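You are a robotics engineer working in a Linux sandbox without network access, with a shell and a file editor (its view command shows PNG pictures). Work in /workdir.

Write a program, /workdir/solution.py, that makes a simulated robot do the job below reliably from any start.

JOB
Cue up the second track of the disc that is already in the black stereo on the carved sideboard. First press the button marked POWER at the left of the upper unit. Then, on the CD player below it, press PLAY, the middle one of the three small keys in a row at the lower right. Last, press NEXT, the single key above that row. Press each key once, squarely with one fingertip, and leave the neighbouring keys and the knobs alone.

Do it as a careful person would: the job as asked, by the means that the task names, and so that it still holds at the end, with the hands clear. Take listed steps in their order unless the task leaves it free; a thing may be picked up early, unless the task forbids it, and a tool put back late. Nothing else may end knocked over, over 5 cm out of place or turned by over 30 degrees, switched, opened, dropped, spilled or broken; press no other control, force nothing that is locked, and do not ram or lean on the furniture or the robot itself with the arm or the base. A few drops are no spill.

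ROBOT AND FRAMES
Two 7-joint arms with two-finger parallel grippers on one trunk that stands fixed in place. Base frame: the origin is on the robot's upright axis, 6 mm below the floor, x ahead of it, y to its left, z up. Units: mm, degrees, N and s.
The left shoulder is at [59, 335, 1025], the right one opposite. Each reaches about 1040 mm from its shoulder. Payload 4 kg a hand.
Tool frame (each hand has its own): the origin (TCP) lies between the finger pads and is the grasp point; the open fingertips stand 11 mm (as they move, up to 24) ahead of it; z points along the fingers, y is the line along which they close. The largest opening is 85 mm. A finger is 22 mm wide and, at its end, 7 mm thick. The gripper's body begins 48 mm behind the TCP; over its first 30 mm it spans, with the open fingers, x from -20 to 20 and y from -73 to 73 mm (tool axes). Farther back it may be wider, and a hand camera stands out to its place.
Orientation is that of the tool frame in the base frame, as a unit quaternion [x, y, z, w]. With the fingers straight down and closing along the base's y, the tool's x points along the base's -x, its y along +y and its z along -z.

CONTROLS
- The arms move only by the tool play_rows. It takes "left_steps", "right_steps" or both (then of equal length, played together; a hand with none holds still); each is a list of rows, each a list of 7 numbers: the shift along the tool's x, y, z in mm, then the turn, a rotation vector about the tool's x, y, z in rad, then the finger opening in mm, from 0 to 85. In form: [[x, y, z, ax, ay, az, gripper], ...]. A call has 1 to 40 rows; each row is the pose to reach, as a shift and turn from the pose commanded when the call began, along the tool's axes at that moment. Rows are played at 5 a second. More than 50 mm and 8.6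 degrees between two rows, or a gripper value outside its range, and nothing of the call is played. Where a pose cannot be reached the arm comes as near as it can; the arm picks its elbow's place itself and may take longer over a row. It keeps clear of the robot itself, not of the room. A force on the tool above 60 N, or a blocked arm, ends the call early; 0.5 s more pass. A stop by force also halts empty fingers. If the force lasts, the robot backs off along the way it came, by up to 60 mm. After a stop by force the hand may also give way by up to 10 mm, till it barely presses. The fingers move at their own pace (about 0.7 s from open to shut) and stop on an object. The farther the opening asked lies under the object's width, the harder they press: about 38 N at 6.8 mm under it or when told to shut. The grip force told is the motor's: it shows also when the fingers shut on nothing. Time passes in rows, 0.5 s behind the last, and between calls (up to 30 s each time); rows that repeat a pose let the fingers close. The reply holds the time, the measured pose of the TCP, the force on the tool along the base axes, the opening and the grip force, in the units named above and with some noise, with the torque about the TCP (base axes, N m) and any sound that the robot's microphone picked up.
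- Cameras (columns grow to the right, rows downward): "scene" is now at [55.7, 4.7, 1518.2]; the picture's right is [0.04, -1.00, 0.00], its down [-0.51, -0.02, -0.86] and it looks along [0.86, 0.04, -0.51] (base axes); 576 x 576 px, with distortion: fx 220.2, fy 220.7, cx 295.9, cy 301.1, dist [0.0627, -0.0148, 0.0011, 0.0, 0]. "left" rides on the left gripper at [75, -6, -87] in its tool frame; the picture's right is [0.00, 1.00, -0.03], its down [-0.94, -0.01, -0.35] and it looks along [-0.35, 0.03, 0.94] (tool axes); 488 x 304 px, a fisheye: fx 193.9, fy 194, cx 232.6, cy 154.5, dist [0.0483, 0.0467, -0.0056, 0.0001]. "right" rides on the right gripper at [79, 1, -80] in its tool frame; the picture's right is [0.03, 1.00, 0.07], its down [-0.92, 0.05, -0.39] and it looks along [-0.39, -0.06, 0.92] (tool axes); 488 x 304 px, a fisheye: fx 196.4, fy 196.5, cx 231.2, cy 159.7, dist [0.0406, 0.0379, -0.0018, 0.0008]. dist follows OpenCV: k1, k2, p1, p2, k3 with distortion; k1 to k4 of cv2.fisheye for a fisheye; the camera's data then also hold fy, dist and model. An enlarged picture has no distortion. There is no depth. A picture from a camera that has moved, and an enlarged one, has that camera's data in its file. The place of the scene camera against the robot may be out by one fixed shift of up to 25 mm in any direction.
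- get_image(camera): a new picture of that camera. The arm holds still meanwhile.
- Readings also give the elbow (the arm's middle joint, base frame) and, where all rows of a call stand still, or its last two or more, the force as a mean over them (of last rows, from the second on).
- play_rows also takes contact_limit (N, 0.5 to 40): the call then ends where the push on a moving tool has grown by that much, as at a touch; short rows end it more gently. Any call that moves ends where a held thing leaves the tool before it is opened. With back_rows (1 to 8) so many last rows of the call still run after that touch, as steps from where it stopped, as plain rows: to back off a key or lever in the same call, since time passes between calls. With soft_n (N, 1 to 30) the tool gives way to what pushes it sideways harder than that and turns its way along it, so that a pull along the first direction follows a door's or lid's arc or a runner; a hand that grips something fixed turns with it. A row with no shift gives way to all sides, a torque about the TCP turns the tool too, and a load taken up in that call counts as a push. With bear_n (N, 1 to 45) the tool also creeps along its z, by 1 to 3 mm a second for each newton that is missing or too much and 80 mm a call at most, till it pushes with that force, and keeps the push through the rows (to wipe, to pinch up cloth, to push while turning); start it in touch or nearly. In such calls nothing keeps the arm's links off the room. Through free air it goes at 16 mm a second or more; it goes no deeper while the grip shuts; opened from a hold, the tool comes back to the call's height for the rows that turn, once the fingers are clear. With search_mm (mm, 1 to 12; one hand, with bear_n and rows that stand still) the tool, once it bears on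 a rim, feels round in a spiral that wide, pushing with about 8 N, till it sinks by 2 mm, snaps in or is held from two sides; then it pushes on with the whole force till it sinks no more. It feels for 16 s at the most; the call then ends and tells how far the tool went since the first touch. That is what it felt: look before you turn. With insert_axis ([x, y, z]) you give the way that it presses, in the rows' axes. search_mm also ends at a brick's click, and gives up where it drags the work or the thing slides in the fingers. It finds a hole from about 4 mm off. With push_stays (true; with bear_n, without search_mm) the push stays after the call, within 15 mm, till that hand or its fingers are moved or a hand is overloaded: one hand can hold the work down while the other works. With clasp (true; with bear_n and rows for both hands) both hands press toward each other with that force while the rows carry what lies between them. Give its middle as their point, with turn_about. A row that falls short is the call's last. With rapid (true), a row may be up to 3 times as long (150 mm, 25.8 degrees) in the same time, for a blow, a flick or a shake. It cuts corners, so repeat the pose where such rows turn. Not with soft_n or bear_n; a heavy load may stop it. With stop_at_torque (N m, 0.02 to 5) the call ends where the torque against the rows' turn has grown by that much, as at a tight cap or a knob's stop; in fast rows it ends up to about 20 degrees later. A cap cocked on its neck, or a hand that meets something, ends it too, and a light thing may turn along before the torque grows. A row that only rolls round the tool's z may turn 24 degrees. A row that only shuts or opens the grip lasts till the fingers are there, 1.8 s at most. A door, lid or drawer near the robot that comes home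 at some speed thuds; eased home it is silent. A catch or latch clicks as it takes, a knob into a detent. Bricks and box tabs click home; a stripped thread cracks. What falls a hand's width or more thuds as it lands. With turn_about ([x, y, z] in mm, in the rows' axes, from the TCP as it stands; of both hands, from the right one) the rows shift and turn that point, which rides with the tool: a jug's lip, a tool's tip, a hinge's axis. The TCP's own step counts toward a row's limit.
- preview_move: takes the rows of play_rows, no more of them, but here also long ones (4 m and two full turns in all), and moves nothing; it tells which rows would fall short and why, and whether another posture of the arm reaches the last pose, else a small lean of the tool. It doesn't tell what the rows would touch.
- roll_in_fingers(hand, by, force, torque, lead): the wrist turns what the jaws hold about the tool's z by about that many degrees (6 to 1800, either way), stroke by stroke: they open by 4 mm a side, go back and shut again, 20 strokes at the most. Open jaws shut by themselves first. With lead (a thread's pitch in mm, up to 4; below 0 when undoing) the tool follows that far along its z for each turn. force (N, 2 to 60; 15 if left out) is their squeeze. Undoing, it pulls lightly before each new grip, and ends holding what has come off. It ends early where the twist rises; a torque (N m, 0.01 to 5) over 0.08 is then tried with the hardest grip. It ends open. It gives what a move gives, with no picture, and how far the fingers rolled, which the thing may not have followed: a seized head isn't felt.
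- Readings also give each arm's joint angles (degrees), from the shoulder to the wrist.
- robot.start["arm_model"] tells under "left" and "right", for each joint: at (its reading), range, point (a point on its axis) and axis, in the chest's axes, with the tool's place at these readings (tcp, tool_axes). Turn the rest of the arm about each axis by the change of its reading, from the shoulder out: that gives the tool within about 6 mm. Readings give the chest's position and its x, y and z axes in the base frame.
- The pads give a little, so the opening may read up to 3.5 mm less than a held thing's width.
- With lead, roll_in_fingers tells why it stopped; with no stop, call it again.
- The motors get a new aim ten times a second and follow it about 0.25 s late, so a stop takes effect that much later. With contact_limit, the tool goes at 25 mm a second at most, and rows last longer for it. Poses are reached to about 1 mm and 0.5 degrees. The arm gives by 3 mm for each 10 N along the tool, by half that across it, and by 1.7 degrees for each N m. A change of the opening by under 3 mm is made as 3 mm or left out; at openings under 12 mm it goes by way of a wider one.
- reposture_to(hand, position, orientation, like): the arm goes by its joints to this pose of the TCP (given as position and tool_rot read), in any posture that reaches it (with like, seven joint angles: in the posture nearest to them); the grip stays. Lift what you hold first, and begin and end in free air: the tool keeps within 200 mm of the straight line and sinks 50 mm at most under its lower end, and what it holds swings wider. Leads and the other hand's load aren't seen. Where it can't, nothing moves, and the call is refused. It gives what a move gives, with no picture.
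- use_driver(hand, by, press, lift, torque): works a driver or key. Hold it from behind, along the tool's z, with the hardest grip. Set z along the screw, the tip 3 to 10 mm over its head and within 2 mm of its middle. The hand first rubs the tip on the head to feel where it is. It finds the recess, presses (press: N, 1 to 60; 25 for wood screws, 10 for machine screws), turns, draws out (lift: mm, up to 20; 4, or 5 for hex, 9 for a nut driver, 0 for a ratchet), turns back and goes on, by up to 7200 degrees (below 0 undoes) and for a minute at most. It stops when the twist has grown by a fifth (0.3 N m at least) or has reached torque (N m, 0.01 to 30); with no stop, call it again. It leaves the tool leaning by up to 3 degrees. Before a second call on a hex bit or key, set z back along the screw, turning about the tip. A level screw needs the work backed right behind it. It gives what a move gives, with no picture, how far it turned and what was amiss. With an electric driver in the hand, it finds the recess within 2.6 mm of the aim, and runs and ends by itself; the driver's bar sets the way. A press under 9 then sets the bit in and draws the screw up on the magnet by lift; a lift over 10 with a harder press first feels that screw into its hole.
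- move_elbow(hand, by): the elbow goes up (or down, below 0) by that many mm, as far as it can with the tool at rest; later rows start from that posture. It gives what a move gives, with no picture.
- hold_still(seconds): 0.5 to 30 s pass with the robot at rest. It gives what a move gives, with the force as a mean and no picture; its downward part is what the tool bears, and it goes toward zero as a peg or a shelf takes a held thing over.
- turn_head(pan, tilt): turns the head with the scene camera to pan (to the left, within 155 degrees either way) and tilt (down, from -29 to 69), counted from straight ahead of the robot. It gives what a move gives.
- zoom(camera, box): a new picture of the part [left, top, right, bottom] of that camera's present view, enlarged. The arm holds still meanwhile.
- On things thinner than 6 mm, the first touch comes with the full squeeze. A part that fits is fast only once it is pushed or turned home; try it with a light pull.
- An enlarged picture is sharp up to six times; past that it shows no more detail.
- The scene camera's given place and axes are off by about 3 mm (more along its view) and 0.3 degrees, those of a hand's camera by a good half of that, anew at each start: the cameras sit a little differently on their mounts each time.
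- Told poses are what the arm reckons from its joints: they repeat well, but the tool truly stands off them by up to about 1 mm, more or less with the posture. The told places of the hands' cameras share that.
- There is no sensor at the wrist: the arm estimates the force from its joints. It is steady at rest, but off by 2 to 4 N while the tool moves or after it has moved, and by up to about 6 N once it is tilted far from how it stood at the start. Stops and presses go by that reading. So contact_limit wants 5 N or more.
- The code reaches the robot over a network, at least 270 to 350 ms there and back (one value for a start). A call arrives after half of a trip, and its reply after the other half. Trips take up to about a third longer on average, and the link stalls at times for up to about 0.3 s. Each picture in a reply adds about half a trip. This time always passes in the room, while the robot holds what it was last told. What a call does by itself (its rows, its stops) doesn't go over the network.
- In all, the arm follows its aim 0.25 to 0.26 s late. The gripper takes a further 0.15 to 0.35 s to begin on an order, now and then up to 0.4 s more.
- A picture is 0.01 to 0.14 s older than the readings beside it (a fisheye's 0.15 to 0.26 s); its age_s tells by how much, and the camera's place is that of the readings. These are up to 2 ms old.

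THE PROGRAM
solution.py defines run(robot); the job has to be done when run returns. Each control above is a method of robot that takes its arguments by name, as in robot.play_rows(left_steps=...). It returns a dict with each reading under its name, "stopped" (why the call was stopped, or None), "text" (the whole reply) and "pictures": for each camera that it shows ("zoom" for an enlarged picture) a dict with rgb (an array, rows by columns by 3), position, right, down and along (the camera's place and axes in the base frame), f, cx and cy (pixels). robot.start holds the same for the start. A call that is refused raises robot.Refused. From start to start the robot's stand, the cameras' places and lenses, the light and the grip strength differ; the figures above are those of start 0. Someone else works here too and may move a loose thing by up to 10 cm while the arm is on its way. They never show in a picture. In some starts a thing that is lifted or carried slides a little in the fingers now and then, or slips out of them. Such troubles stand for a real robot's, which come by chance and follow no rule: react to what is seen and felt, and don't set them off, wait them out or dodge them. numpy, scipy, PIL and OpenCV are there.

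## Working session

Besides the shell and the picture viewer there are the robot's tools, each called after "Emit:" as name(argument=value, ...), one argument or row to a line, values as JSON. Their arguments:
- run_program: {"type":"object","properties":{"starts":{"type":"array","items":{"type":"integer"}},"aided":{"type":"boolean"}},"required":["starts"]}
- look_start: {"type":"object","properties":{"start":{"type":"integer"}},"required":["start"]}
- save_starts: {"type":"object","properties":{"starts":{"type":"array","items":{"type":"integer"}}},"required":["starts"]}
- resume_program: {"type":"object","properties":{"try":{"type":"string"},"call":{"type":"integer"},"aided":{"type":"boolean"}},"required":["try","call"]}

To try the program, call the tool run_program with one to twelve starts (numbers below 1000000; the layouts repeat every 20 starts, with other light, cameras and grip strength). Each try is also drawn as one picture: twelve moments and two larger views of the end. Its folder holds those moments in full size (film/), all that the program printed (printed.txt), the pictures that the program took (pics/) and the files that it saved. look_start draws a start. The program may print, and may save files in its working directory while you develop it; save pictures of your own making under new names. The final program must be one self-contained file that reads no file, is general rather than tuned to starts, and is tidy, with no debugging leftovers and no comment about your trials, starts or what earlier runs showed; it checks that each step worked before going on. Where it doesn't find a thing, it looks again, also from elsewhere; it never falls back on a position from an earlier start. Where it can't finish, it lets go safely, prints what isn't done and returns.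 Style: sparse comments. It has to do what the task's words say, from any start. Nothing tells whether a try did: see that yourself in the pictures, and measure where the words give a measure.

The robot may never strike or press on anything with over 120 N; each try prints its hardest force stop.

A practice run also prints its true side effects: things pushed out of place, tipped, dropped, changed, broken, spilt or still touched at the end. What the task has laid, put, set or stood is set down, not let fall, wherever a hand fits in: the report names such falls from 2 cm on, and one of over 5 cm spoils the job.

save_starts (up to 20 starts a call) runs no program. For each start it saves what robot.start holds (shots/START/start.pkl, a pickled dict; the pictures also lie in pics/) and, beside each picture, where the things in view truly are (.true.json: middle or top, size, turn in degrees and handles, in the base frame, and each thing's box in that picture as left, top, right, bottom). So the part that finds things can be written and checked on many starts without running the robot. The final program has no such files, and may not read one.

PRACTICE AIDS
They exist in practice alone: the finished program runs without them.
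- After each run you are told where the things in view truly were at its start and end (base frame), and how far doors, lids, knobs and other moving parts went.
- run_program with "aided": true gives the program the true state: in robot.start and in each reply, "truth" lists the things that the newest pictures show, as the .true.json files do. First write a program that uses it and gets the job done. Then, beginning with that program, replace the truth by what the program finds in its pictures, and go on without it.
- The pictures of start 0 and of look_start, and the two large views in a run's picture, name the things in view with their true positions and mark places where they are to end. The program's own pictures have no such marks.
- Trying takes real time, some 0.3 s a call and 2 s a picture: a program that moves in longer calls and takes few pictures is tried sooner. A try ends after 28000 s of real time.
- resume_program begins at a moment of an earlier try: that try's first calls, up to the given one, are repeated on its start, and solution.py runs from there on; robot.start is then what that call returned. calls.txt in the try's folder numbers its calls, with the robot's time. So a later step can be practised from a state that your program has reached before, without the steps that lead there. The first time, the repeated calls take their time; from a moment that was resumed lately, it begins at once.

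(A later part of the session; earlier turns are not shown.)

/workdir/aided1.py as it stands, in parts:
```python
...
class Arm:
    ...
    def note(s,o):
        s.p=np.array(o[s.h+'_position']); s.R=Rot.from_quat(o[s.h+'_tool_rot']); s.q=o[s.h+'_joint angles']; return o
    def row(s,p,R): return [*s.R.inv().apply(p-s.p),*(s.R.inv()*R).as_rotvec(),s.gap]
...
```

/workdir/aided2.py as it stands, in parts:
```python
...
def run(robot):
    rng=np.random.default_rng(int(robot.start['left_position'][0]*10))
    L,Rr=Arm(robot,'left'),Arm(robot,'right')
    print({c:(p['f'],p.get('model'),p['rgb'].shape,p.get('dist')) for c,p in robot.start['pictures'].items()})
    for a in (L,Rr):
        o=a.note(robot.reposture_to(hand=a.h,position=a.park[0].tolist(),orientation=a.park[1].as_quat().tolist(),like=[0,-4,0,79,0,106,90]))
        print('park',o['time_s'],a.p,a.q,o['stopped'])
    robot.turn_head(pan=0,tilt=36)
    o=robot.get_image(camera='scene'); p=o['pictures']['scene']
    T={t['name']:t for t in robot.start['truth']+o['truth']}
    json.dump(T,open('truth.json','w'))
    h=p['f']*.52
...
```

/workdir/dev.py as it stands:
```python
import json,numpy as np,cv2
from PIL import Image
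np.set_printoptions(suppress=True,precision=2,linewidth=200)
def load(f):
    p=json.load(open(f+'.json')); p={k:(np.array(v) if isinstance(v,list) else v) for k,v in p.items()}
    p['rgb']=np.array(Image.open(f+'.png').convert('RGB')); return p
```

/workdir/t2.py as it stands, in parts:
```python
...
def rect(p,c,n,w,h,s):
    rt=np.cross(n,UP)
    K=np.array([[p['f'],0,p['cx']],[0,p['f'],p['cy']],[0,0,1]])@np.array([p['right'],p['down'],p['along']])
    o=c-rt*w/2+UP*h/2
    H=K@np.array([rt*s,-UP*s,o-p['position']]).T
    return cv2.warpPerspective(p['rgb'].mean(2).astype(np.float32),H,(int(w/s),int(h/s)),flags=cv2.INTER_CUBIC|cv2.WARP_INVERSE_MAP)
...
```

View /workdir/pics/m.png

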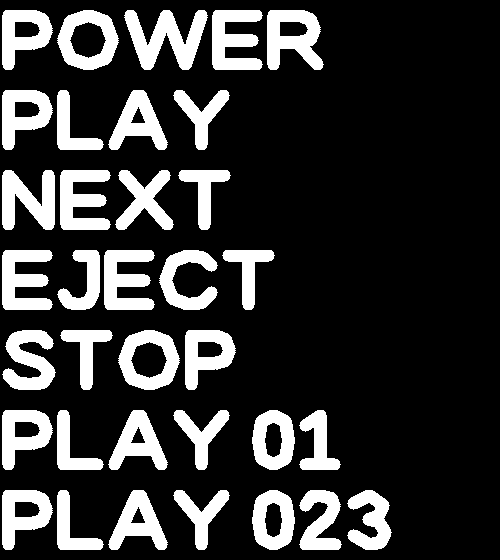

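```bash
cd /workdir; cat > solution.py <<'EOF'
"""Cue up the second track: POWER on the receiver, then PLAY and NEXT on the CD player."""
from collections import namedtuple
from functools import lru_cache

import cv2
import numpy as np
from scipy.spatial.transform import Rotation

UP = np.array([0.0, 0.0, 1.0])

# Nominal width and height of the lettering, mm.
LABELS = {"POWER": (28.5, 5.4), "EJECT": (25, 5.8), "PLAY": (25, 7.1), "STOP": (25, 6.8), "NEXT": (25, 6.8)}
READOUTS = {"STOP": (85, 23), "PLAY 01": (120, 22), "PLAY 02": (125, 22), "PLAY 03": (125, 22)}
LEGIBLE = 0.74

# Key, hand, display before and after. Each arm reaches across, where it has room to point level.
STEPS = (("POWER", "right", None, "STOP"),
         ("PLAY", "left", "STOP", "PLAY 01"),
         ("NEXT", "left", "PLAY 01", "PLAY 02"))
PRESS_FORCES = (7, 14, 25, 40)

OPENING = 85.0
FINGER_THICKNESS = 7.0
TIP_AHEAD = 11.0
# Leaning the open hand up a little keeps its upper finger off the panel.
LEAN = np.radians(4)
REST_JOINTS = [0, -4, 0, 79, 0, 106, 90]
# Fingertip places for the hand camera's looks at a key: back, toward the arm's own side, up.
VIEWPOINTS = ((110, 40, 0), (60, 75, 0), (55, 0, 0), (70, 70, 35), (70, -10, 35), (70, 40, -20))

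Match = namedtuple("Match", "score eye ray spot normal")
Stereo = namedtuple("Stereo", "keys display normal")


class Trouble(Exception):
    pass


def unit(v):
    return v / np.linalg.norm(v)


def heading(degrees):
    return np.array([np.cos(np.radians(degrees)), np.sin(np.radians(degrees)), 0.0])


def frame(x, z):
    return Rotation.from_matrix(np.column_stack([x, np.cross(z, x), z]))


def camera_axes(picture):
    return np.array([picture["right"], picture["down"], picture["along"]])


def best(matches):
    return max(matches, key=lambda match: match.score)


@lru_cache(maxsize=None)
def template(word, size, columns):
    """The word in bold capitals, with zero mean and unit norm."""
    canvas = np.zeros((120, 700), np.uint8)
    cv2.putText(canvas, word, (20, 90), cv2.FONT_HERSHEY_DUPLEX, 2.4, 255, 8)
    x, y, w, h = cv2.boundingRect(canvas)
    rows = columns * size[1] / size[0]
    ink = cv2.resize(canvas[y:y + h, x:x + w], (8 * columns, 2 * round(4 * rows)))
    height, width = int(rows + 0.16 * columns) | 1, int(1.1 * columns) | 1
    ink = np.pad(ink, [[(8 * height - ink.shape[0]) // 2], [4 * (width - columns)]])
    ink = cv2.resize(ink.astype(np.float32), (width, height), interpolation=cv2.INTER_AREA)
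    ink = cv2.GaussianBlur(ink, (0, 0), 0.85)
    return unit(ink - ink.mean())


def peak_offset(before, peak, after):
    bend = before - 2 * peak + after
    return float(np.clip(0.5 * (before - after) / bend, -0.5, 0.5)) if bend < 0 else 0.0


def find_word(picture, word, size, centre, normal, reach, spread, columns=60):
    """Best place for a word on the upright plane through centre, within reach (across, up).

    It may look up to spread times larger or smaller; that sets the spot's distance along its ray.
    """
    pattern = template(word, size, columns)
    window = pattern.shape[::-1]
    eye = np.asarray(picture["position"], float)
    lens = np.array([[picture["f"], 0, picture["cx"]], [0, picture["f"], picture["cy"]], [0, 0, 1]])
    right = np.cross(normal, UP)
    blur = 0.4 * size[0] / columns * picture["f"] / np.linalg.norm(centre - eye)
    grey = cv2.GaussianBlur(picture["rgb"].astype(np.float32).mean(axis=2), (0, 0), blur)

    def at_scale(scale):
        pitch = scale * size[0] / columns
        nx, ny = (int(r / pitch + w / 2) + 2 for r, w in zip(reach, window))
        to_ray = np.column_stack([pitch * right, -pitch * UP, centre - eye + pitch * (ny * UP - nx * right)])
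        flat = cv2.warpPerspective(grey, lens @ camera_axes(picture) @ to_ray, (2 * nx + 1, 2 * ny + 1),
                                   flags=cv2.INTER_LINEAR | cv2.WARP_INVERSE_MAP)
        variance = np.maximum(cv2.blur(flat * flat, window) - cv2.blur(flat, window) ** 2, 9)
        scores = cv2.filter2D(flat, -1, pattern) / np.sqrt(variance * pattern.size)
        mx, my = window[0] // 2, window[1] // 2
        _, score, _, (u, v) = cv2.minMaxLoc(scores[my:-my, mx:-mx])
        u, v = u + mx, v + my
        ray = to_ray @ [u + peak_offset(*scores[v, u - 1:u + 2]), v + peak_offset(*scores[v - 1:v + 2, u]), 1]
        return Match(score, eye, unit(ray), eye + ray / scale, normal)

    count = int(np.ceil(np.log(spread) / np.log(1.07)))
    coarse = {scale: at_scale(scale) for scale in 1.07 ** np.arange(-count, count + 1)}
    scale = max(coarse, key=lambda s: coarse[s].score)
    return best([coarse[scale]] + [at_scale(scale * k) for k in (0.973, 0.987, 1.014, 1.028)])


def find_label(picture, word, *search, **options):
    return find_word(picture, word, LABELS[word], *search, **options)


def triangulate(matches):
    """Where the rays meet, or None if they are too near parallel or disagree."""
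    if min(a.ray @ b.ray for a in matches for b in matches) > np.cos(np.radians(16)):
        return None
    across = [np.eye(3) - np.outer(m.ray, m.ray) for m in matches]
    point = np.linalg.solve(sum(across), sum(a @ m.eye for a, m in zip(across, matches)))
    misses = [np.linalg.norm(a @ (point - m.eye)) for a, m in zip(across, matches)]
    if max(misses) < 2 and np.linalg.norm(point - matches[-1].spot) < 25:
        return point
    if len(matches) > 3:
        return triangulate([m for m, miss in zip(matches, misses) if miss < max(misses)])
    return None


def look(robot, camera):
    return robot.get_image(camera=camera)["pictures"][camera]


def zoom_on(robot, camera, view, point, half_angle):
    """An enlarged picture of the part of the view round a point, moved inside the view's borders."""
    x, y, z = camera_axes(view) @ (point - view["position"])
    radius = max(np.hypot(x, y), 1e-6)
    off_axis = np.arctan2(radius, z) if view.get("model") == "fisheye" else radius / max(z, 1e-6)
    off_axis *= 1 + view.get("dist", [0])[0] * off_axis ** 2
    middle = np.array([view["cx"], view["cy"]]) + view["f"] * off_axis * np.array([x, y]) / radius
    half = int(view["f"] * half_angle)
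    height, width = view["rgb"].shape[:2]
    u, v = (int(c) for c in np.clip(middle, half, [width - half, height - half]))
    return robot.zoom(camera=camera, box=[u - half, v - half, u + half, v + half])["pictures"]["zoom"]


def inspect_stereo(robot, view, guess, normals):
    """Confirm a supposed NEXT key by the row of keys under it and by POWER to its upper left."""
    picture = zoom_on(robot, "scene", view, guess.spot - 25 * UP, 0.17)
    top = best(find_label(picture, "NEXT", guess.spot, n, (70, 70), 1.25) for n in normals)
    if top.score < LEGIBLE:
        return None
    left = np.cross(UP, top.normal)
    play = find_label(picture, "PLAY", top.spot - 55 * UP, top.normal, (20, 35), 1.1)
    eject = find_label(picture, "EJECT", play.spot + 55 * left, top.normal, (30, 25), 1.1)
    stop = find_label(picture, "STOP", play.spot - 55 * left, top.normal, (30, 25), 1.1)
    if min(play.score, eject.score, stop.score) < LEGIBLE - 0.08:
        return None

    # The row is level, so its end keys give the direction of the front.
    left = unit(eject.ray / -eject.ray[2] - stop.ray / -stop.ray[2])
    normal = np.cross(left, UP)
    keys = {word: find_label(picture, word, match.spot, normal, (10, 10), 1.05).spot
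            for word, match in (("PLAY", play), ("NEXT", top))}

    upper_left = keys["NEXT"] + 280 * left + 110 * UP
    picture = zoom_on(robot, "scene", view, upper_left, 0.18)
    power = find_label(picture, "POWER", upper_left, normal, (120, 120), 1.15)
    if power.score < LEGIBLE:
        return None
    keys["POWER"] = power.spot
    display = power.spot + 0.55 * ((keys["NEXT"] - power.spot) @ left) * left + 45 * UP
    return Stereo(keys, display, normal)


def survey(robot):
    """Scan the room piece by piece with the head camera for the stereo's keys."""
    pieces = sorted(((u, v) for u in (0, 1, -1) for v in (0, 1, -1)), key=np.linalg.norm)
    for pan, tilt in ((0, 40), (-15, 30), (15, 48), (-50, 35), (50, 35)):
        robot.turn_head(pan=pan, tilt=tilt)
        view = look(robot, "scene")
        normals = [heading(pan / 2 + turn) for turn in range(-18, 19, 6)]
        for u, v in pieces:
            ray = np.array([0.4 * u, 0.3 * v, 1]) @ camera_axes(view)
            aim = view["position"] + 580 * ray / (ray @ heading(pan))
            picture = zoom_on(robot, "scene", view, aim, 0.3)
            guess = best(find_label(picture, "NEXT", aim, n, (280, 330), 1.3, columns=32) for n in normals)
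            if guess.score > LEGIBLE - 0.05:
                stereo = inspect_stereo(robot, view, guess, normals)
                if stereo:
                    return stereo
    raise Trouble("the stereo's keys were not found")


def read_display(robot, stereo):
    """What the receiver's display says, or None if it is dark or hidden."""
    picture = zoom_on(robot, "scene", look(robot, "scene"), stereo.display, 0.2)
    scores = {text: find_word(picture, text, size, stereo.display, stereo.normal, (50, 30), 1.1, 90).score
              for text, size in READOUTS.items()}
    text = max(scores, key=scores.get)
    return text if scores[text] > LEGIBLE - 0.1 else None


class Arm:
    """One open hand, placed by the tip of its lower finger."""

    def __init__(self, robot, hand):
        self.robot, self.hand = robot, hand
        self.side = 1 if hand == "left" else -1
        self.tip = np.array([0, self.side * (OPENING + FINGER_THICKNESS) / 2, TIP_AHEAD])
        self.rest = np.array([330.0, 330.0 * self.side, 1220.0]), frame(heading(-90 * self.side), -UP)
        self.facing = None
        self.note(robot.start)

    def note(self, reply):
        self.position = np.array(reply[self.hand + "_position"], float)
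        self.rotation = Rotation.from_quat(reply[self.hand + "_tool_rot"])
        return reply

    def play(self, poses, **options):
        to_tool = self.rotation.inv()
        rows = [np.r_[to_tool.apply(p - self.position), (to_tool * r).as_rotvec(), OPENING].tolist()
                for p, r in poses]
        return self.note(self.robot.play_rows(**{self.hand + "_steps": rows}, **options))

    def move(self, position, rotation, **options):
        """Go in a straight line, easing in and out."""
        shift = position - self.position
        turn = (self.rotation.inv() * rotation).as_rotvec()
        count = min(40, 2 + int(max(np.linalg.norm(shift) / 24, np.linalg.norm(turn) / np.radians(4.5))))
        shares = (1 - np.cos(np.linspace(0, np.pi, count + 1)[1:])) / 2
        reply = self.play([(self.position + s * shift, self.rotation * Rotation.from_rotvec(s * turn))
                           for s in shares], **options)
        if reply["stopped"]:
            raise Trouble(f"the {self.hand} arm was stopped: {reply['stopped']}")

    def make_ready(self):
        """Take the elbow-up rest posture beside the head camera's view."""
        position, rotation = self.rest
        order = dict(hand=self.hand, position=position.tolist(), orientation=rotation.as_quat().tolist(),
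                     like=REST_JOINTS)
        try:
            self.note(self.robot.reposture_to(**order))
        except self.robot.Refused:
            self.move(position, self.rotation)
            self.note(self.robot.reposture_to(**order))
        if np.linalg.norm(self.position - position) > 30:
            raise Trouble(f"the {self.hand} arm did not reach its rest pose")

    def withdraw(self):
        if self.facing is not None:
            self.move(self.position - 30 * self.facing, self.rotation)
            self.move(*self.rest)
            self.facing = None

    def pointing(self, tip, normal):
        """The tool pose that holds the fingertip there, square to the panel."""
        left = np.cross(UP, normal)
        rotation = Rotation.from_rotvec(-LEAN * left) * frame(-self.side * left, normal)
        return tip - rotation.apply(self.tip), rotation

    def locate(self, word, guess, normal):
        """The middle of a key's face, from its label as the hand camera sees it from several places."""
        self.facing = normal
        aside = self.side * np.cross(UP, normal)
        matches = []
        for back, across, up in VIEWPOINTS:
            back = back if matches else VIEWPOINTS[0][0]
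            self.move(*self.pointing(guess - back * normal + across * aside + up * UP, normal))
            half_angle, reach, spread = (0.3, 25, 1.2) if matches else (0.45, 80, 1.5)
            picture = zoom_on(self.robot, self.hand, look(self.robot, self.hand), guess, half_angle)
            match = find_label(picture, word, guess, normal, (reach, reach), spread)
            if match.score < LEGIBLE:
                continue
            matches.append(match)
            key = triangulate(matches)
            if key is not None and len(matches) >= 3:
                return key
            guess = match.spot if key is None else key
        key = triangulate(matches) if matches else None
        if key is None:
            raise Trouble(f"the hand camera did not make out {word}")
        return key

    def line_up(self, key, normal):
        near = key - 10 * normal
        for _ in range(4):
            self.move(*self.pointing(near, normal), contact_limit=10)
            error = np.linalg.norm(np.cross(self.position + self.rotation.apply(self.tip) - near, normal))
            if error < 0.8:
                return
        if error > 2.5:
            raise Trouble("the fingertip could not be lined up with the key")

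    def press(self, key, normal, force):
        """One slow stroke to the key's stop and straight back out; tells whether it clicked."""
        depths = [*range(-9, 14), 5, -10, -30]
        reply = self.play([self.pointing(key + (d + (force / 3 if d == 13 else 0)) * normal, normal) for d in depths],
                          contact_limit=force, back_rows=3)
        return "click" in str(reply.get("heard", ""))


class Job:
    def __init__(self, robot):
        self.robot = robot
        self.arms = {hand: Arm(robot, hand) for hand in ("left", "right")}
        self.stereo = None
        self.to_press = [step[0] for step in STEPS]

    def clear(self, but=None):
        for arm in self.arms.values():
            if arm is not but:
                arm.withdraw()

    def reach(self, arm, word):
        """Bring the fingertip in front of a key; if that fails, survey anew and try again."""
        for tries_left in (2, 1, 0):
            try:
                key = arm.locate(word, self.stereo.keys[word], self.stereo.normal)
                arm.line_up(key, self.stereo.normal)
                return key
            except Trouble:
                if not tries_left:
                    raise
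                arm.withdraw()
                arm.make_ready()
                self.stereo = survey(self.robot)

    def work_key(self, word, hand, before, after):
        arm = self.arms[hand]
        self.clear(but=arm)
        for force in PRESS_FORCES:
            key = self.reach(arm, word)
            clicked = arm.press(key, self.stereo.normal, force)
            shown = read_display(self.robot, self.stereo)
            if shown != after:
                arm.withdraw()
                shown = read_display(self.robot, self.stereo)
            print(f"{word}: {'click' if clicked else 'no click'}, display {shown or 'unreadable'}")
            if shown == after or (clicked and shown is None):
                return
            # A key is pressed again only where it has plainly not taken.
            if clicked or shown != before:
                raise Trouble(f"the display does not show {after} after {word}")
        raise Trouble(f"{word} did not respond")

    def cue(self):
        for arm in self.arms.values():
            arm.make_ready()
        self.stereo = survey(self.robot)
        for step in STEPS:
            self.work_key(*step)
            self.to_press.pop(0)


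def run(robot):
    job = Job(robot)
    try:
        job.cue()
        print("The second track is cued.")
    except (Trouble, robot.Refused) as why:
        print(f"Not done: {', '.join(job.to_press)} ({why})")
    try:
        job.clear()
    except (Trouble, robot.Refused) as why:
        print(f"Not done: drawing the hands back ({why})")
EOF
python3 - <<'EOF'
s=open('/workdir/solution.py').read()
s=s.replace('''        depths = [*range(-9, 14), 5, -10, -30]
        reply = self.play([self.pointing(key + (d + (force / 3 if d == 13 else 0)) * normal, normal) for d in depths],
''','''        deepest = 11 + int(ARM_GIVE * force)
        depths = [*range(-9, deepest + 1), deepest - 8, deepest - 25, deepest - 50]
        reply = self.play([self.pointing(key + depth * normal, normal) for depth in depths],
''').replace('''PRESS_FORCES = (7, 14, 25, 40)
''','''PRESS_FORCES = (7, 14, 25, 40)
ARM_GIVE = 0.4  # mm per N
''')
open('/workdir/solution.py','w').write(s)
EOF
cat > t3.py <<'EOF'
from dev import *
import glob,time,solution as S
for d in sorted(glob.glob('runs/006_*')):
    T=json.load(open(d+'/truth.json')); z=sorted(glob.glob(d+'/pics/*_zoom.png')); p=load(z[0][:-4])
    ray=p['along']+0.07*p['down'];aim=p['position']+580*ray/ray[0];t=time.time()
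    m=S.best(S.find_label(p,'NEXT',aim,S.heading(y),(280,330),1.3,columns=32) for y in range(-18,19,6))
    print(d,round(m.score,2),m.spot-T['next track button']['handles'][0],m.normal,T['play button']['axis'],round(time.time()-t,1))
n=S.heading(-4)
for f in ['044','081','120']:
    p=load(f'runs/005_start2/pics/{f}_zoom')
    print({t:round(S.find_word(p,t,s,np.array([610,-50,1200.]),n,(50,30),1.1,90).score,2) for t,s in S.READOUTS.items()})
p=load('runs/003_start2/pics/003_zoom');print({t:round(S.find_word(p,t,s,np.array([610,-50,1200.]),n,(50,30),1.1,90).score,2) for t,s in S.READOUTS.items()})
EOF
python3 t3.py
```

```text
runs/006_start0 0.93 [-6.73  5.9  -8.04] [1. 0. 0.] [1.0, 0.01, 0.0] 3.0
runs/006_start1 0.88 [ -9.82 -13.69  -3.58] [ 0.99 -0.1   0.  ] [0.99, -0.11, 0.0] 3.3
runs/006_start10 0.92 [ 28.8  -13.75  -6.42] [1. 0. 0.] [1.0, -0.02, 0.0] 3.3
runs/006_start3 0.9 [27.9  -9.49  4.04] [1. 0. 0.] [1.0, -0.01, 0.0] 3.0
runs/006_start4 0.86 [ -0.05 -18.83  -8.48] [ 0.99 -0.1   0.  ] [1.0, -0.06, 0.0] 2.9
runs/006_start5 0.89 [ 25.19  -9.39 -11.55] [0.99 0.1  0.  ] [0.99, 0.12, 0.0] 3.1
runs/006_start6 0.88 [ 44.05   5.38 -17.54] [0.99 0.1  0.  ] [1.0, 0.04, 0.0] 3.2
runs/006_start7 0.92 [ 23.63  11.61 -14.76] [1. 0. 0.] [1.0, 0.05, 0.0] 3.0
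runs/006_start8 0.9 [23.47  3.44 -3.01] [1. 0. 0.] [1.0, -0.02, 0.0] 3.0
runs/006_start9 0.91 [ 35.44  -6.55 -14.65] [1. 0. 0.] [1.0, -0.01, 0.0] 3.0
{'STOP': 0.95, 'PLAY 01': 0.4, 'PLAY 02': 0.39, 'PLAY 03': 0.39}
{'STOP': 0.45, 'PLAY 01': 0.7, 'PLAY 02': 0.67, 'PLAY 03': 0.67}
{'STOP': 0.47, 'PLAY 01': 0.68, 'PLAY 02': 0.66, 'PLAY 03': 0.65}
{'STOP': 0.35, 'PLAY 01': 0.3, 'PLAY 02': 0.29, 'PLAY 03': 0.3}
```

```bash
cd /workdir; python3 - <<'EOF'
s=open('/workdir/solution.py').read()
s=s.replace('''READOUTS = {"STOP": (85, 23), "PLAY 01": (120, 22), "PLAY 02": (125, 22), "PLAY 03": (125, 22)}
''','''MODES = {"STOP": (85, 23), "PLAY": (80, 22)}
TRACKS = {"01": (30, 22), "02": (34, 22), "03": (34, 22)}
''')
a=s.index('    scores = {text: find_word');b=s.index('class Arm')
s=s[:a]+'''
    def read(choices, centre, reach, columns):
        found = {text: find_word(picture, text, size, centre, stereo.normal, reach, 1.07, columns)
                 for text, size in choices.items()}
        text = max(found, key=lambda t: found[t].score)
        return (text if found[text].score > LEGIBLE - 0.08 else None), found[text].spot

    mode, spot = read(MODES, stereo.display, (70, 30), 60)
    if mode != "PLAY":
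        return mode
    track, _ = read(TRACKS, spot + 68 * np.cross(stereo.normal, UP), (10, 4), 30)
    return track and f"{mode} {track}"


'''+s[b:]
open('/workdir/solution.py','w').write(s)
EOF
cat > t4.py <<'EOF'
from dev import *
import glob,time,solution as S
def t(p,c,n):
    f={t:S.find_word(p,t,s,c,n,(70,30),1.07,60) for t,s in S.MODES.items()}
    print({k:round(v.score,2) for k,v in f.items()},{t:round(S.find_word(p,t,s,f['PLAY'].spot+68*np.cross(n,S.UP),n,(10,4),1.07,30).score,2) for t,s in S.TRACKS.items()})
for f in ['044','081','120']: t(load(f'runs/005_start2/pics/{f}_zoom'),np.array([610,-50,1200.]),S.heading(-4))
for f in sorted(glob.glob('runs/006_start0/pics/*zoom.png')):
    p=load(f[:-4])
    if p['position'][2]>1450: t(p,np.array([615,-20,1200.]),S.heading(0.6))
EOF
python3 t4.py
```

```text
{'STOP': 0.93, 'PLAY': 0.41} {'01': 0.23, '02': 0.21, '03': 0.19}
{'STOP': 0.47, 'PLAY': 0.9} {'01': 0.83, '02': 0.82, '03': 0.74}
{'STOP': 0.49, 'PLAY': 0.9} {'01': 0.63, '02': 0.94, '03': 0.74}
{'STOP': 0.36, 'PLAY': 0.36} {'01': 0.31, '02': 0.31, '03': 0.34}
{'STOP': 0.93, 'PLAY': 0.44} {'01': 0.25, '02': 0.12, '03': 0.11}
{'STOP': 0.47, 'PLAY': 0.9} {'01': 0.84, '02': 0.83, '03': 0.75}
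{'STOP': 0.48, 'PLAY': 0.9} {'01': 0.64, '02': 0.93, '03': 0.75}
```

```bash
cd /workdir; python3 - <<'EOF'
s=open('/workdir/solution.py').read()
s=s.replace('''TRACKS = {"01": (30, 22), "02": (34, 22), "03": (34, 22)}''','''TRACKS = dict.fromkeys(("01", "02", "03"), (34, 22))''')
s=s.replace('''2.4, 255, 8)
''','''2.4, 255, 8)
    if word.endswith("1"):  # the display's 1 has a foot
        x, y, w, h = cv2.boundingRect(canvas)
        canvas[y + h - 9:y + h, x + w - 25:x + w + 13] = 255
''')
open('/workdir/solution.py','w').write(s)
EOF
python3 t4.py
cp solution.py clean.py
cat > dbg_tail.py <<'EOF'


import json as _json
_LOG=[]
def _wrap(owner,name,show):
    f=owner[name] if isinstance(owner,dict) else getattr(owner,name)
    def g(*a,**k):
        r=f(*a,**k); e=show(a,k,r)
        if e is not None: _LOG.append([name,e]); _json.dump(_LOG,open('log.json','w'),default=lambda x:np.asarray(x).tolist())
        return r
    if isinstance(owner,dict): owner[name]=g
    else: setattr(owner,name,g)
_wrap(globals(),'find_word',lambda a,k,r:dict(word=a[1],score=r.score,spot=r.spot,eye=r.eye,ray=r.ray,cols=k.get('columns',a[7] if len(a)>7 else 0)))
_wrap(globals(),'survey',lambda a,k,r:r._asdict())
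_wrap(Arm,'locate',lambda a,k,r:dict(word=a[1],key=r))
_wrap(Arm,'line_up',lambda a,k,r:dict(tip=a[0].position+a[0].rotation.apply(a[0].tip)))
_wrap(Arm,'play',lambda a,k,r:dict(t=r['time_s'],opt=k,stopped=r['stopped'],heard=r.get('heard'),q=r[a[0].hand+'_joint angles'],elbow=r[a[0].hand+'_elbow'],err=a[0].position-a[1][-1][0],text=r['text'] if 'back_rows' in k else ''))
EOF
cat clean.py dbg_tail.py > solution.py
cat > ana.py <<'EOF'
import sys,glob,json,re,numpy as np
np.set_printoptions(suppress=True,precision=1,linewidth=200,floatmode='fixed')
N={'POWER':'receiver power button','PLAY':'play button','NEXT':'next track button'}
def truth(s):
    T={}
    for c in ['scene','right','left']:
        for t in json.load(open(f'shots/{s}/pics/000_{c}.true.json'))['things']: T[t['name']]=t
    n=np.array(T['play button']['axis']);n/=np.linalg.norm(n);R=np.array([n,np.cross([0,0,1],n),[0,0,1]])
    K={w:np.array(T[k]['handles'][0]) for w,k in N.items() if k in T}
    K.setdefault('POWER',K['PLAY']+np.array([20,290,165])@R)
    return K,R
E=[]
for d in sorted(sum((glob.glob(f'runs/{a}_start*') for a in sys.argv[1:]),[]),key=lambda d:int(d.split('start')[1])):
    s=int(d.split('start')[1]);K,R=truth(s if glob.glob(f'shots/{s}') else s%20);L=json.load(open(d+'/log.json'))
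    sc=[];ss={};ds=[];worst=0;nl=0
    for k,e in L:
        if k=='find_word':
            if e['eye'][2]<1400: sc.append(round(e['score'],2))
            elif e['cols']==0: ss[e['word']]=max(ss.get(e['word'],0),round(e['score'],2))
            elif e['cols']==30: ds.append(round(e['score'],2))
        if k=='survey': print(s,'survey',R@(e['keys']['POWER']-K['POWER']),R@(e['keys']['PLAY']-K['PLAY']),'yaw %.1f'%np.degrees((R@e['normal'])[1]),list(ss.values()))
        if k=='locate': w=e['word'];key=R@(e['key']-K[w])
        if k=='line_up': tip=R@(e['tip']-K[w]);E.append(tip)
        if k=='play':
            if 'back_rows' in e['opt']: print('   ',w,sc,key,'tip',tip,nl,e['heard'],(e['stopped'] or '')[11:17]);sc=[];nl=0
            else:
                worst=max(worst,np.linalg.norm(e['err']));nl+='contact_limit' in e['opt']
                if e['stopped'] or e['heard']: print('   !!',e)
    print('    disp',ds,'short %.1f'%worst,open(d+'/printed.txt').read().strip().split('\n')[-1])
E=np.array(E);print('mean',E.mean(0),'sd',E.std(0),'min',E.min(0),'max',E.max(0))
EOF
```

```text
{'STOP': 0.93, 'PLAY': 0.41} {'01': 0.23, '02': 0.21, '03': 0.19}
{'STOP': 0.47, 'PLAY': 0.9} {'01': 0.93, '02': 0.82, '03': 0.74}
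{'STOP': 0.49, 'PLAY': 0.9} {'01': 0.72, '02': 0.94, '03': 0.74}
{'STOP': 0.36, 'PLAY': 0.36} {'01': 0.27, '02': 0.31, '03': 0.34}
{'STOP': 0.93, 'PLAY': 0.44} {'01': 0.1, '02': 0.12, '03': 0.11}
{'STOP': 0.47, 'PLAY': 0.9} {'01': 0.93, '02': 0.83, '03': 0.75}
{'STOP': 0.48, 'PLAY': 0.9} {'01': 0.72, '02': 0.93, '03': 0.75}
```

Emit:
run_program(
  starts=[1,4,5,13],
)

```text
start 1: the program ran to its end; ended at 104 s after 50 calls; force stops 0; side effects: none; picture: runs/007_start1/film.png
truly, at the start (base frame, mm): receiver power button middle [708.0, 94.0, 1159.0], slid to -0.0 (shut 0.0, open 4.0); play button middle [655.0, -192.0, 994.0], slid to -0.0 (shut 0.0, open 4.0); next track button middle [655.0, -192.0, 1049.0], slid to -0.0 (shut 0.0, open 4.0); volume knob middle [664.0, -234.0, 1189.0], turned to 0.0 degrees (shut 0.0, open 210.0); tuning knob middle [679.0, -109.0, 1146.0], turned to 0.0 degrees (shut 0.0, open 210.0); source knob middle [690.0, -10.0, 1146.0], turned to 0.0 degrees (shut 0.0, open 60.0); stop button middle [649.0, -242.0, 994.0], slid to -0.0 (shut 0.0, open 4.0); eject button middle [661.0, -143.0, 994.0], slid to -0.0 (shut 0.0, open 4.0)
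truly, at the end (base frame, mm): receiver power button middle [708.0, 94.0, 1159.0], slid to -0.0 (shut 0.0, open 4.0); play button middle [655.0, -192.0, 994.0], slid to -0.0 (shut 0.0, open 4.0); next track button middle [655.0, -192.0, 1049.0], slid to -0.0 (shut 0.0, open 4.0); volume knob middle [664.0, -234.0, 1189.0], turned to 0.0 degrees (shut 0.0, open 210.0); stop button middle [649.0, -242.0, 994.0], slid to -0.0 (shut 0.0, open 4.0); tuning knob middle [679.0, -109.0, 1146.0], turned to 0.0 degrees (shut 0.0, open 210.0); eject button middle [661.0, -143.0, 994.0], slid to -0.0 (shut 0.0, open 4.0)
truly, parts that move: receiver power button slides from 0 (shut) to 4 (open) mm: -0 at the start, -0 to -0 on the way, -0 at the end; play button slides from 0 (shut) to 4 (open) mm: -0 at the start, -0 to -0 on the way, -0 at the end; next track button slides from 0 (shut) to 4 (open) mm: -0 at the start, -0 to -0 on the way, -0 at the end; volume knob turns from 0 (shut) to 210 (open) degrees: 0 at the start, 0 to 0 on the way, 0 at the end; tuning knob turns from 0 (shut) to 210 (open) degrees: 0 at the start, 0 to 0 on the way, 0 at the end; source knob turns from 0 (shut) to 60 (open) degrees: 0 at the start, 0 to 0 on the way, 0 at the end; stop button slides from 0 (shut) to 4 (open) mm: -0 at the start, -0 to -0 on the way, -0 at the end; eject button slides from 0 (shut) to 4 (open) mm: -0 at the start, -0 to -0 on the way, -0 at the end
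POWER: click, display STOP
PLAY: click, display PLAY 01
NEXT: click, display PLAY 02
The second track is cued.

start 4: the program ran to its end; ended at 126 s after 54 calls; force stops 0; side effects: none; picture: runs/007_start4/film.png
truly, at the start (base frame, mm): receiver power button middle [616.0, 70.0, 1159.0], slid to -0.0 (shut 0.0, open 4.0); play button middle [580.0, -218.0, 994.0], slid to -0.0 (shut 0.0, open 4.0); next track button middle [580.0, -218.0, 1049.0], slid to -0.0 (shut 0.0, open 4.0); volume knob middle [591.0, -259.0, 1189.0], turned to 0.0 degrees (shut 0.0, open 210.0); tuning knob middle [598.0, -134.0, 1146.0], turned to 0.0 degrees (shut 0.0, open 210.0); source knob middle [604.0, -34.0, 1146.0], turned to 0.0 degrees (shut 0.0, open 60.0); stop button middle [577.0, -268.0, 994.0], slid to -0.0 (shut 0.0, open 4.0); eject button middle [582.0, -168.0, 994.0], slid to -0.0 (shut 0.0, open 4.0)
truly, at the end (base frame, mm): receiver power button middle [616.0, 70.0, 1159.0], slid to -0.0 (shut 0.0, open 4.0); play button middle [580.0, -218.0, 994.0], slid to -0.0 (shut 0.0, open 4.0); next track button middle [580.0, -218.0, 1049.0], slid to -0.0 (shut 0.0, open 4.0); volume knob middle [591.0, -259.0, 1189.0], turned to 0.0 degrees (shut 0.0, open 210.0); tuning knob middle [598.0, -134.0, 1146.0], turned to 0.0 degrees (shut 0.0, open 210.0); stop button middle [577.0, -268.0, 994.0], slid to -0.0 (shut 0.0, open 4.0); eject button middle [582.0, -168.0, 994.0], slid to -0.0 (shut 0.0, open 4.0); source knob middle [604.0, -34.0, 1146.0], turned to 0.0 degrees (shut 0.0, open 60.0)
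truly, parts that move: receiver power button slides from 0 (shut) to 4 (open) mm: -0 at the start, -0 to -0 on the way, -0 at the end; play button slides from 0 (shut) to 4 (open) mm: -0 at the start, -0 to -0 on the way, -0 at the end; next track button slides from 0 (shut) to 4 (open) mm: -0 at the start, -0 to -0 on the way, -0 at the end; volume knob turns from 0 (shut) to 210 (open) degrees: 0 at the start, 0 to 0 on the way, 0 at the end; tuning knob turns from 0 (shut) to 210 (open) degrees: 0 at the start, 0 to 0 on the way, 0 at the end; source knob turns from 0 (shut) to 60 (open) degrees: 0 at the start, 0 to 0 on the way, 0 at the end; stop button slides from 0 (shut) to 4 (open) mm: -0 at the start, -0 to -0 on the way, -0 at the end; eject button slides from 0 (shut) to 4 (open) mm: -0 at the start, -0 to -0 on the way, -0 at the end
POWER: click, display STOP
PLAY: click, display PLAY 01
NEXT: click, display PLAY 02
The second track is cued.

start 5: the program ran to its end; ended at 101 s after 52 calls; force stops 0; side effects: none; picture: runs/007_start5/film.png
truly, at the start (base frame, mm): receiver power button middle [611.0, 227.0, 1143.0], slid to -0.0 (shut 0.0, open 4.0); play button middle [625.0, -64.0, 978.0], slid to -0.0 (shut 0.0, open 4.0); next track button middle [625.0, -64.0, 1033.0], slid to -0.0 (shut 0.0, open 4.0); volume knob middle [644.0, -102.0, 1173.0], turned to 0.0 degrees (shut 0.0, open 210.0); tuning knob middle [629.0, 22.0, 1130.0], turned to 0.0 degrees (shut 0.0, open 210.0); source knob middle [617.0, 122.0, 1130.0], turned to 0.0 degrees (shut 0.0, open 60.0); stop button middle [631.0, -113.0, 978.0], slid to -0.0 (shut 0.0, open 4.0); eject button middle [619.0, -14.0, 978.0], slid to -0.0 (shut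 0.0, open 4.0)
truly, at the end (base frame, mm): receiver power button middle [611.0, 227.0, 1143.0], slid to -0.0 (shut 0.0, open 4.0); play button middle [625.0, -64.0, 978.0], slid to -0.0 (shut 0.0, open 4.0); next track button middle [625.0, -64.0, 1033.0], slid to -0.0 (shut 0.0, open 4.0); source knob middle [617.0, 122.0, 1130.0], turned to 0.0 degrees (shut 0.0, open 60.0); volume knob middle [644.0, -102.0, 1173.0], turned to 0.0 degrees (shut 0.0, open 210.0); tuning knob middle [629.0, 22.0, 1130.0], turned to 0.0 degrees (shut 0.0, open 210.0); stop button middle [631.0, -113.0, 978.0], slid to -0.0 (shut 0.0, open 4.0)
truly, parts that move: receiver power button slides from 0 (shut) to 4 (open) mm: -0 at the start, -0 to -0 on the way, -0 at the end; play button slides from 0 (shut) to 4 (open) mm: -0 at the start, -0 to -0 on the way, -0 at the end; next track button slides from 0 (shut) to 4 (open) mm: -0 at the start, -0 to -0 on the way, -0 at the end; volume knob turns from 0 (shut) to 210 (open) degrees: 0 at the start, 0 to 0 on the way, 0 at the end; tuning knob turns from 0 (shut) to 210 (open) degrees: 0 at the start, 0 to 0 on the way, 0 at the end; source knob turns from 0 (shut) to 60 (open) degrees: 0 at the start, 0 to 0 on the way, 0 at the end; stop button slides from 0 (shut) to 4 (open) mm: -0 at the start, -0 to -0 on the way, -0 at the end; eject button slides from 0 (shut) to 4 (open) mm: -0 at the start, -0 to -0 on the way, -0 at the end
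POWER: click, display STOP
PLAY: click, display PLAY 01
NEXT: click, display PLAY 02
The second track is cued.

start 13: the program ran to its end; ended at 97 s after 53 calls; force stops 0; side effects: none; picture: runs/007_start13/film.png
truly, at the start (base frame, mm): play button middle [656.0, -207.0, 975.0], slid to -0.0 (shut 0.0, open 4.0); next track button middle [656.0, -207.0, 1030.0], slid to -0.0 (shut 0.0, open 4.0); volume knob middle [666.0, -249.0, 1170.0], turned to 0.0 degrees (shut 0.0, open 210.0); source knob middle [691.0, -25.0, 1127.0], turned to 0.0 degrees (shut 0.0, open 60.0); tuning knob middle [680.0, -124.0, 1127.0], turned to 0.0 degrees (shut 0.0, open 210.0); stop button middle [651.0, -257.0, 975.0], slid to -0.0 (shut 0.0, open 4.0); eject button middle [662.0, -158.0, 975.0], slid to -0.0 (shut 0.0, open 4.0)
truly, at the end (base frame, mm): receiver power button middle [708.0, 79.0, 1140.0], slid to -0.0 (shut 0.0, open 4.0); play button middle [656.0, -207.0, 975.0], slid to -0.0 (shut 0.0, open 4.0); next track button middle [656.0, -207.0, 1030.0], slid to -0.0 (shut 0.0, open 4.0); volume knob middle [666.0, -249.0, 1170.0], turned to 0.0 degrees (shut 0.0, open 210.0); stop button middle [651.0, -257.0, 975.0], slid to -0.0 (shut 0.0, open 4.0); tuning knob middle [680.0, -124.0, 1127.0], turned to 0.0 degrees (shut 0.0, open 210.0); eject button middle [662.0, -158.0, 975.0], slid to -0.0 (shut 0.0, open 4.0)
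truly, parts that move: play button slides from 0 (shut) to 4 (open) mm: -0 at the start, -0 to -0 on the way, -0 at the end; next track button slides from 0 (shut) to 4 (open) mm: -0 at the start, -0 to -0 on the way, -0 at the end; volume knob turns from 0 (shut) to 210 (open) degrees: 0 at the start, 0 to 0 on the way, 0 at the end; source knob turns from 0 (shut) to 60 (open) degrees: 0 at the start, 0 to 0 on the way, 0 at the end; tuning knob turns from 0 (shut) to 210 (open) degrees: 0 at the start, 0 to 0 on the way, 0 at the end; stop button slides from 0 (shut) to 4 (open) mm: -0 at the start, -0 to -0 on the way, -0 at the end; eject button slides from 0 (shut) to 4 (open) mm: -0 at the start, -0 to -0 on the way, -0 at the end; receiver power button slides from 0 (shut) to 4 (open) mm: -0 at the start, -0 to -0 on the way, -0 at the end
POWER: click, display STOP
PLAY: click, display PLAY 01
NEXT: click, display PLAY 02
The second track is cued.
```

```bash
cd /workdir; python3 ana.py 007; python3 -c "
import json
for k,e in json.load(open('runs/007_start4/log.json')):
    if k=='play': print(e['t'],e['opt'],e['q'],e['elbow'])
"
```

```text
1 survey [ 11.3  -7.3 -12.3] [-12.3 -14.6  -0.9] yaw -0.4 [0.89, 0.91, 0.88, 0.9, 0.91]
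    POWER [0.93, 0.92, 0.91] [ 0.5 -1.7  1.8] tip [-9.2 -1.5  1.6] 1 click 
    PLAY [0.91, 0.92, 0.92] [ 4.2  1.1 -0.2] tip [-5.5  1.7  0.0] 1 click 
    NEXT [0.91, 0.91, 0.92] [ 4.6  1.5 -0.2] tip [-5.3  1.5 -0.3] 1 click 
    disp [0.9, 0.81, 0.75, 0.72, 0.91, 0.73] short 4.6 The second track is cued.
4 survey [  7.5 -14.6 -10.6] [ -3.5 -17.8  -5.3] yaw 0.0 [0.87, 0.89, 0.82, 0.87, 0.9]
    POWER [0.92, 0.93, 0.89] [ 4.4 -4.3 -0.1] tip [-5.4 -4.1  0.0] 1 click 
    PLAY [0.92, 0.89, 0.91] [ 1.5 -2.2 -0.1] tip [-8.2 -2.0  0.4] 1 click 
    NEXT [0.92, 0.89, 0.91] [ 1.8 -1.9 -0.2] tip [-8.0 -1.5 -0.4] 1 click 
    disp [0.9, 0.82, 0.74, 0.72, 0.91, 0.73] short 1.8 The second track is cued.
5 survey [ 32.7  -3.9 -13.8] [ 12.1 -10.3  -2.5] yaw -0.3 [0.91, 0.92, 0.87, 0.93, 0.91]
    POWER [0.9, 0.91, 0.89] [ 1.0 -1.1 -1.9] tip [-9.0 -0.8 -2.4] 2 click 
    PLAY [0.93, 0.92, 0.91] [ 1.2 -0.8  0.6] tip [-8.6 -1.2  1.2] 1 click 
    NEXT [0.92, 0.92, 0.91] [ 1.4 -0.5  0.6] tip [-8.8 -1.2  0.7] 2 click 
    disp [0.91, 0.82, 0.75, 0.7, 0.91, 0.73] short 3.8 The second track is cued.
13 survey [-0.7 15.0  8.0] [ 2.2 14.1  4.9] yaw 0.0 [0.89, 0.9, 0.88, 0.92, 0.91]
    POWER [0.94, 0.93, 0.9] [ 0.7 -2.5 -2.8] tip [-8.3 -2.5 -3.0] 1 click 
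    PLAY [0.91, 0.91, 0.92] [-0.9  0.3 -1.3] tip [-11.2   0.3  -1.4] 3 click 
    NEXT [0.89, 0.89, 0.92] [-0.6  0.4 -1.3] tip [-10.7   0.8  -1.5] 2 click 
    disp [0.92, 0.82, 0.74, 0.72, 0.93, 0.73] short 2.6 The second track is cued.
mean [-8.2 -0.9 -0.4] sd [1.8 1.6 1.3] min [-11.2  -4.1  -3.0] max [-5.3  1.7  1.6]
47.0 {} [63.0, 25.9, -11.6, 111.9, 105.5, 87.5, -47.9] [148.1, -170.1, 1403.9]
49.9 {} [56.3, 24.1, -8.9, 112.8, 111.5, 80.7, -48.3] [159.1, -191.1, 1409.1]
53.1 {} [60.0, 31.7, -9.6, 99.2, 108.9, 82.0, -41.5] [174.9, -142.1, 1382.9]
57.1 {'contact_limit': 10} [56.0, 32.9, -8.3, 95.9, 111.5, 76.8, -41.0] [192.0, -144.0, 1379.0]
62.7 {'contact_limit': 7, 'back_rows': 3} [59.4, 31.5, -9.4, 99.0, 109.2, 81.1, -41.6] [176.1, -144.0, 1383.9]
65.5 {} [62.2, 30.6, -10.5, 100.8, 107.1, 84.5, -41.7] [164.2, -144.1, 1387.0]
71.0 {} [40.2, -7.0, 33.8, 80.0, 4.1, 105.5, 84.2] [28.1, -366.1, 1442.9]
80.0 {} [91.3, 54.0, 17.4, 94.4, 95.3, 75.1, -59.8] [58.0, -11.9, 1269.9]
83.3 {} [85.3, 51.5, 20.1, 101.6, 103.8, 70.6, -67.3] [93.0, 0.9, 1285.0]
86.4 {} [85.1, 56.8, 18.2, 85.5, 98.2, 70.1, -55.5] [96.2, -20.9, 1253.0]
90.3 {'contact_limit': 10} [81.1, 57.9, 19.1, 82.1, 100.4, 66.6, -54.8] [120.9, -22.9, 1246.1]
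97.8 {'contact_limit': 7, 'back_rows': 3} [83.6, 56.9, 18.3, 84.5, 99.2, 69.0, -55.2] [105.0, -20.9, 1253.0]
101.1 {} [90.9, 49.1, 18.0, 93.2, 95.5, 73.8, -53.7] [61.0, 10.8, 1299.0]
104.3 {} [85.0, 45.1, 20.6, 101.1, 104.3, 68.8, -60.8] [92.0, 32.1, 1320.0]
107.4 {} [85.4, 51.0, 18.4, 85.2, 97.6, 69.1, -49.3] [92.0, 2.9, 1288.0]
111.4 {'contact_limit': 10} [81.2, 52.5, 19.2, 81.7, 99.8, 65.3, -48.8] [116.9, -0.1, 1278.9]
116.9 {'contact_limit': 7, 'back_rows': 3} [84.5, 51.1, 18.2, 84.2, 97.5, 68.8, -48.4] [96.9, 3.0, 1288.0]
119.7 {} [87.3, 50.2, 17.3, 86.2, 96.0, 71.5, -48.6] [81.0, 5.9, 1293.0]
125.8 {} [73.2, -13.2, 54.4, 80.5, 11.4, 106.9, 73.8] [41.0, 420.1, 1436.1]
```

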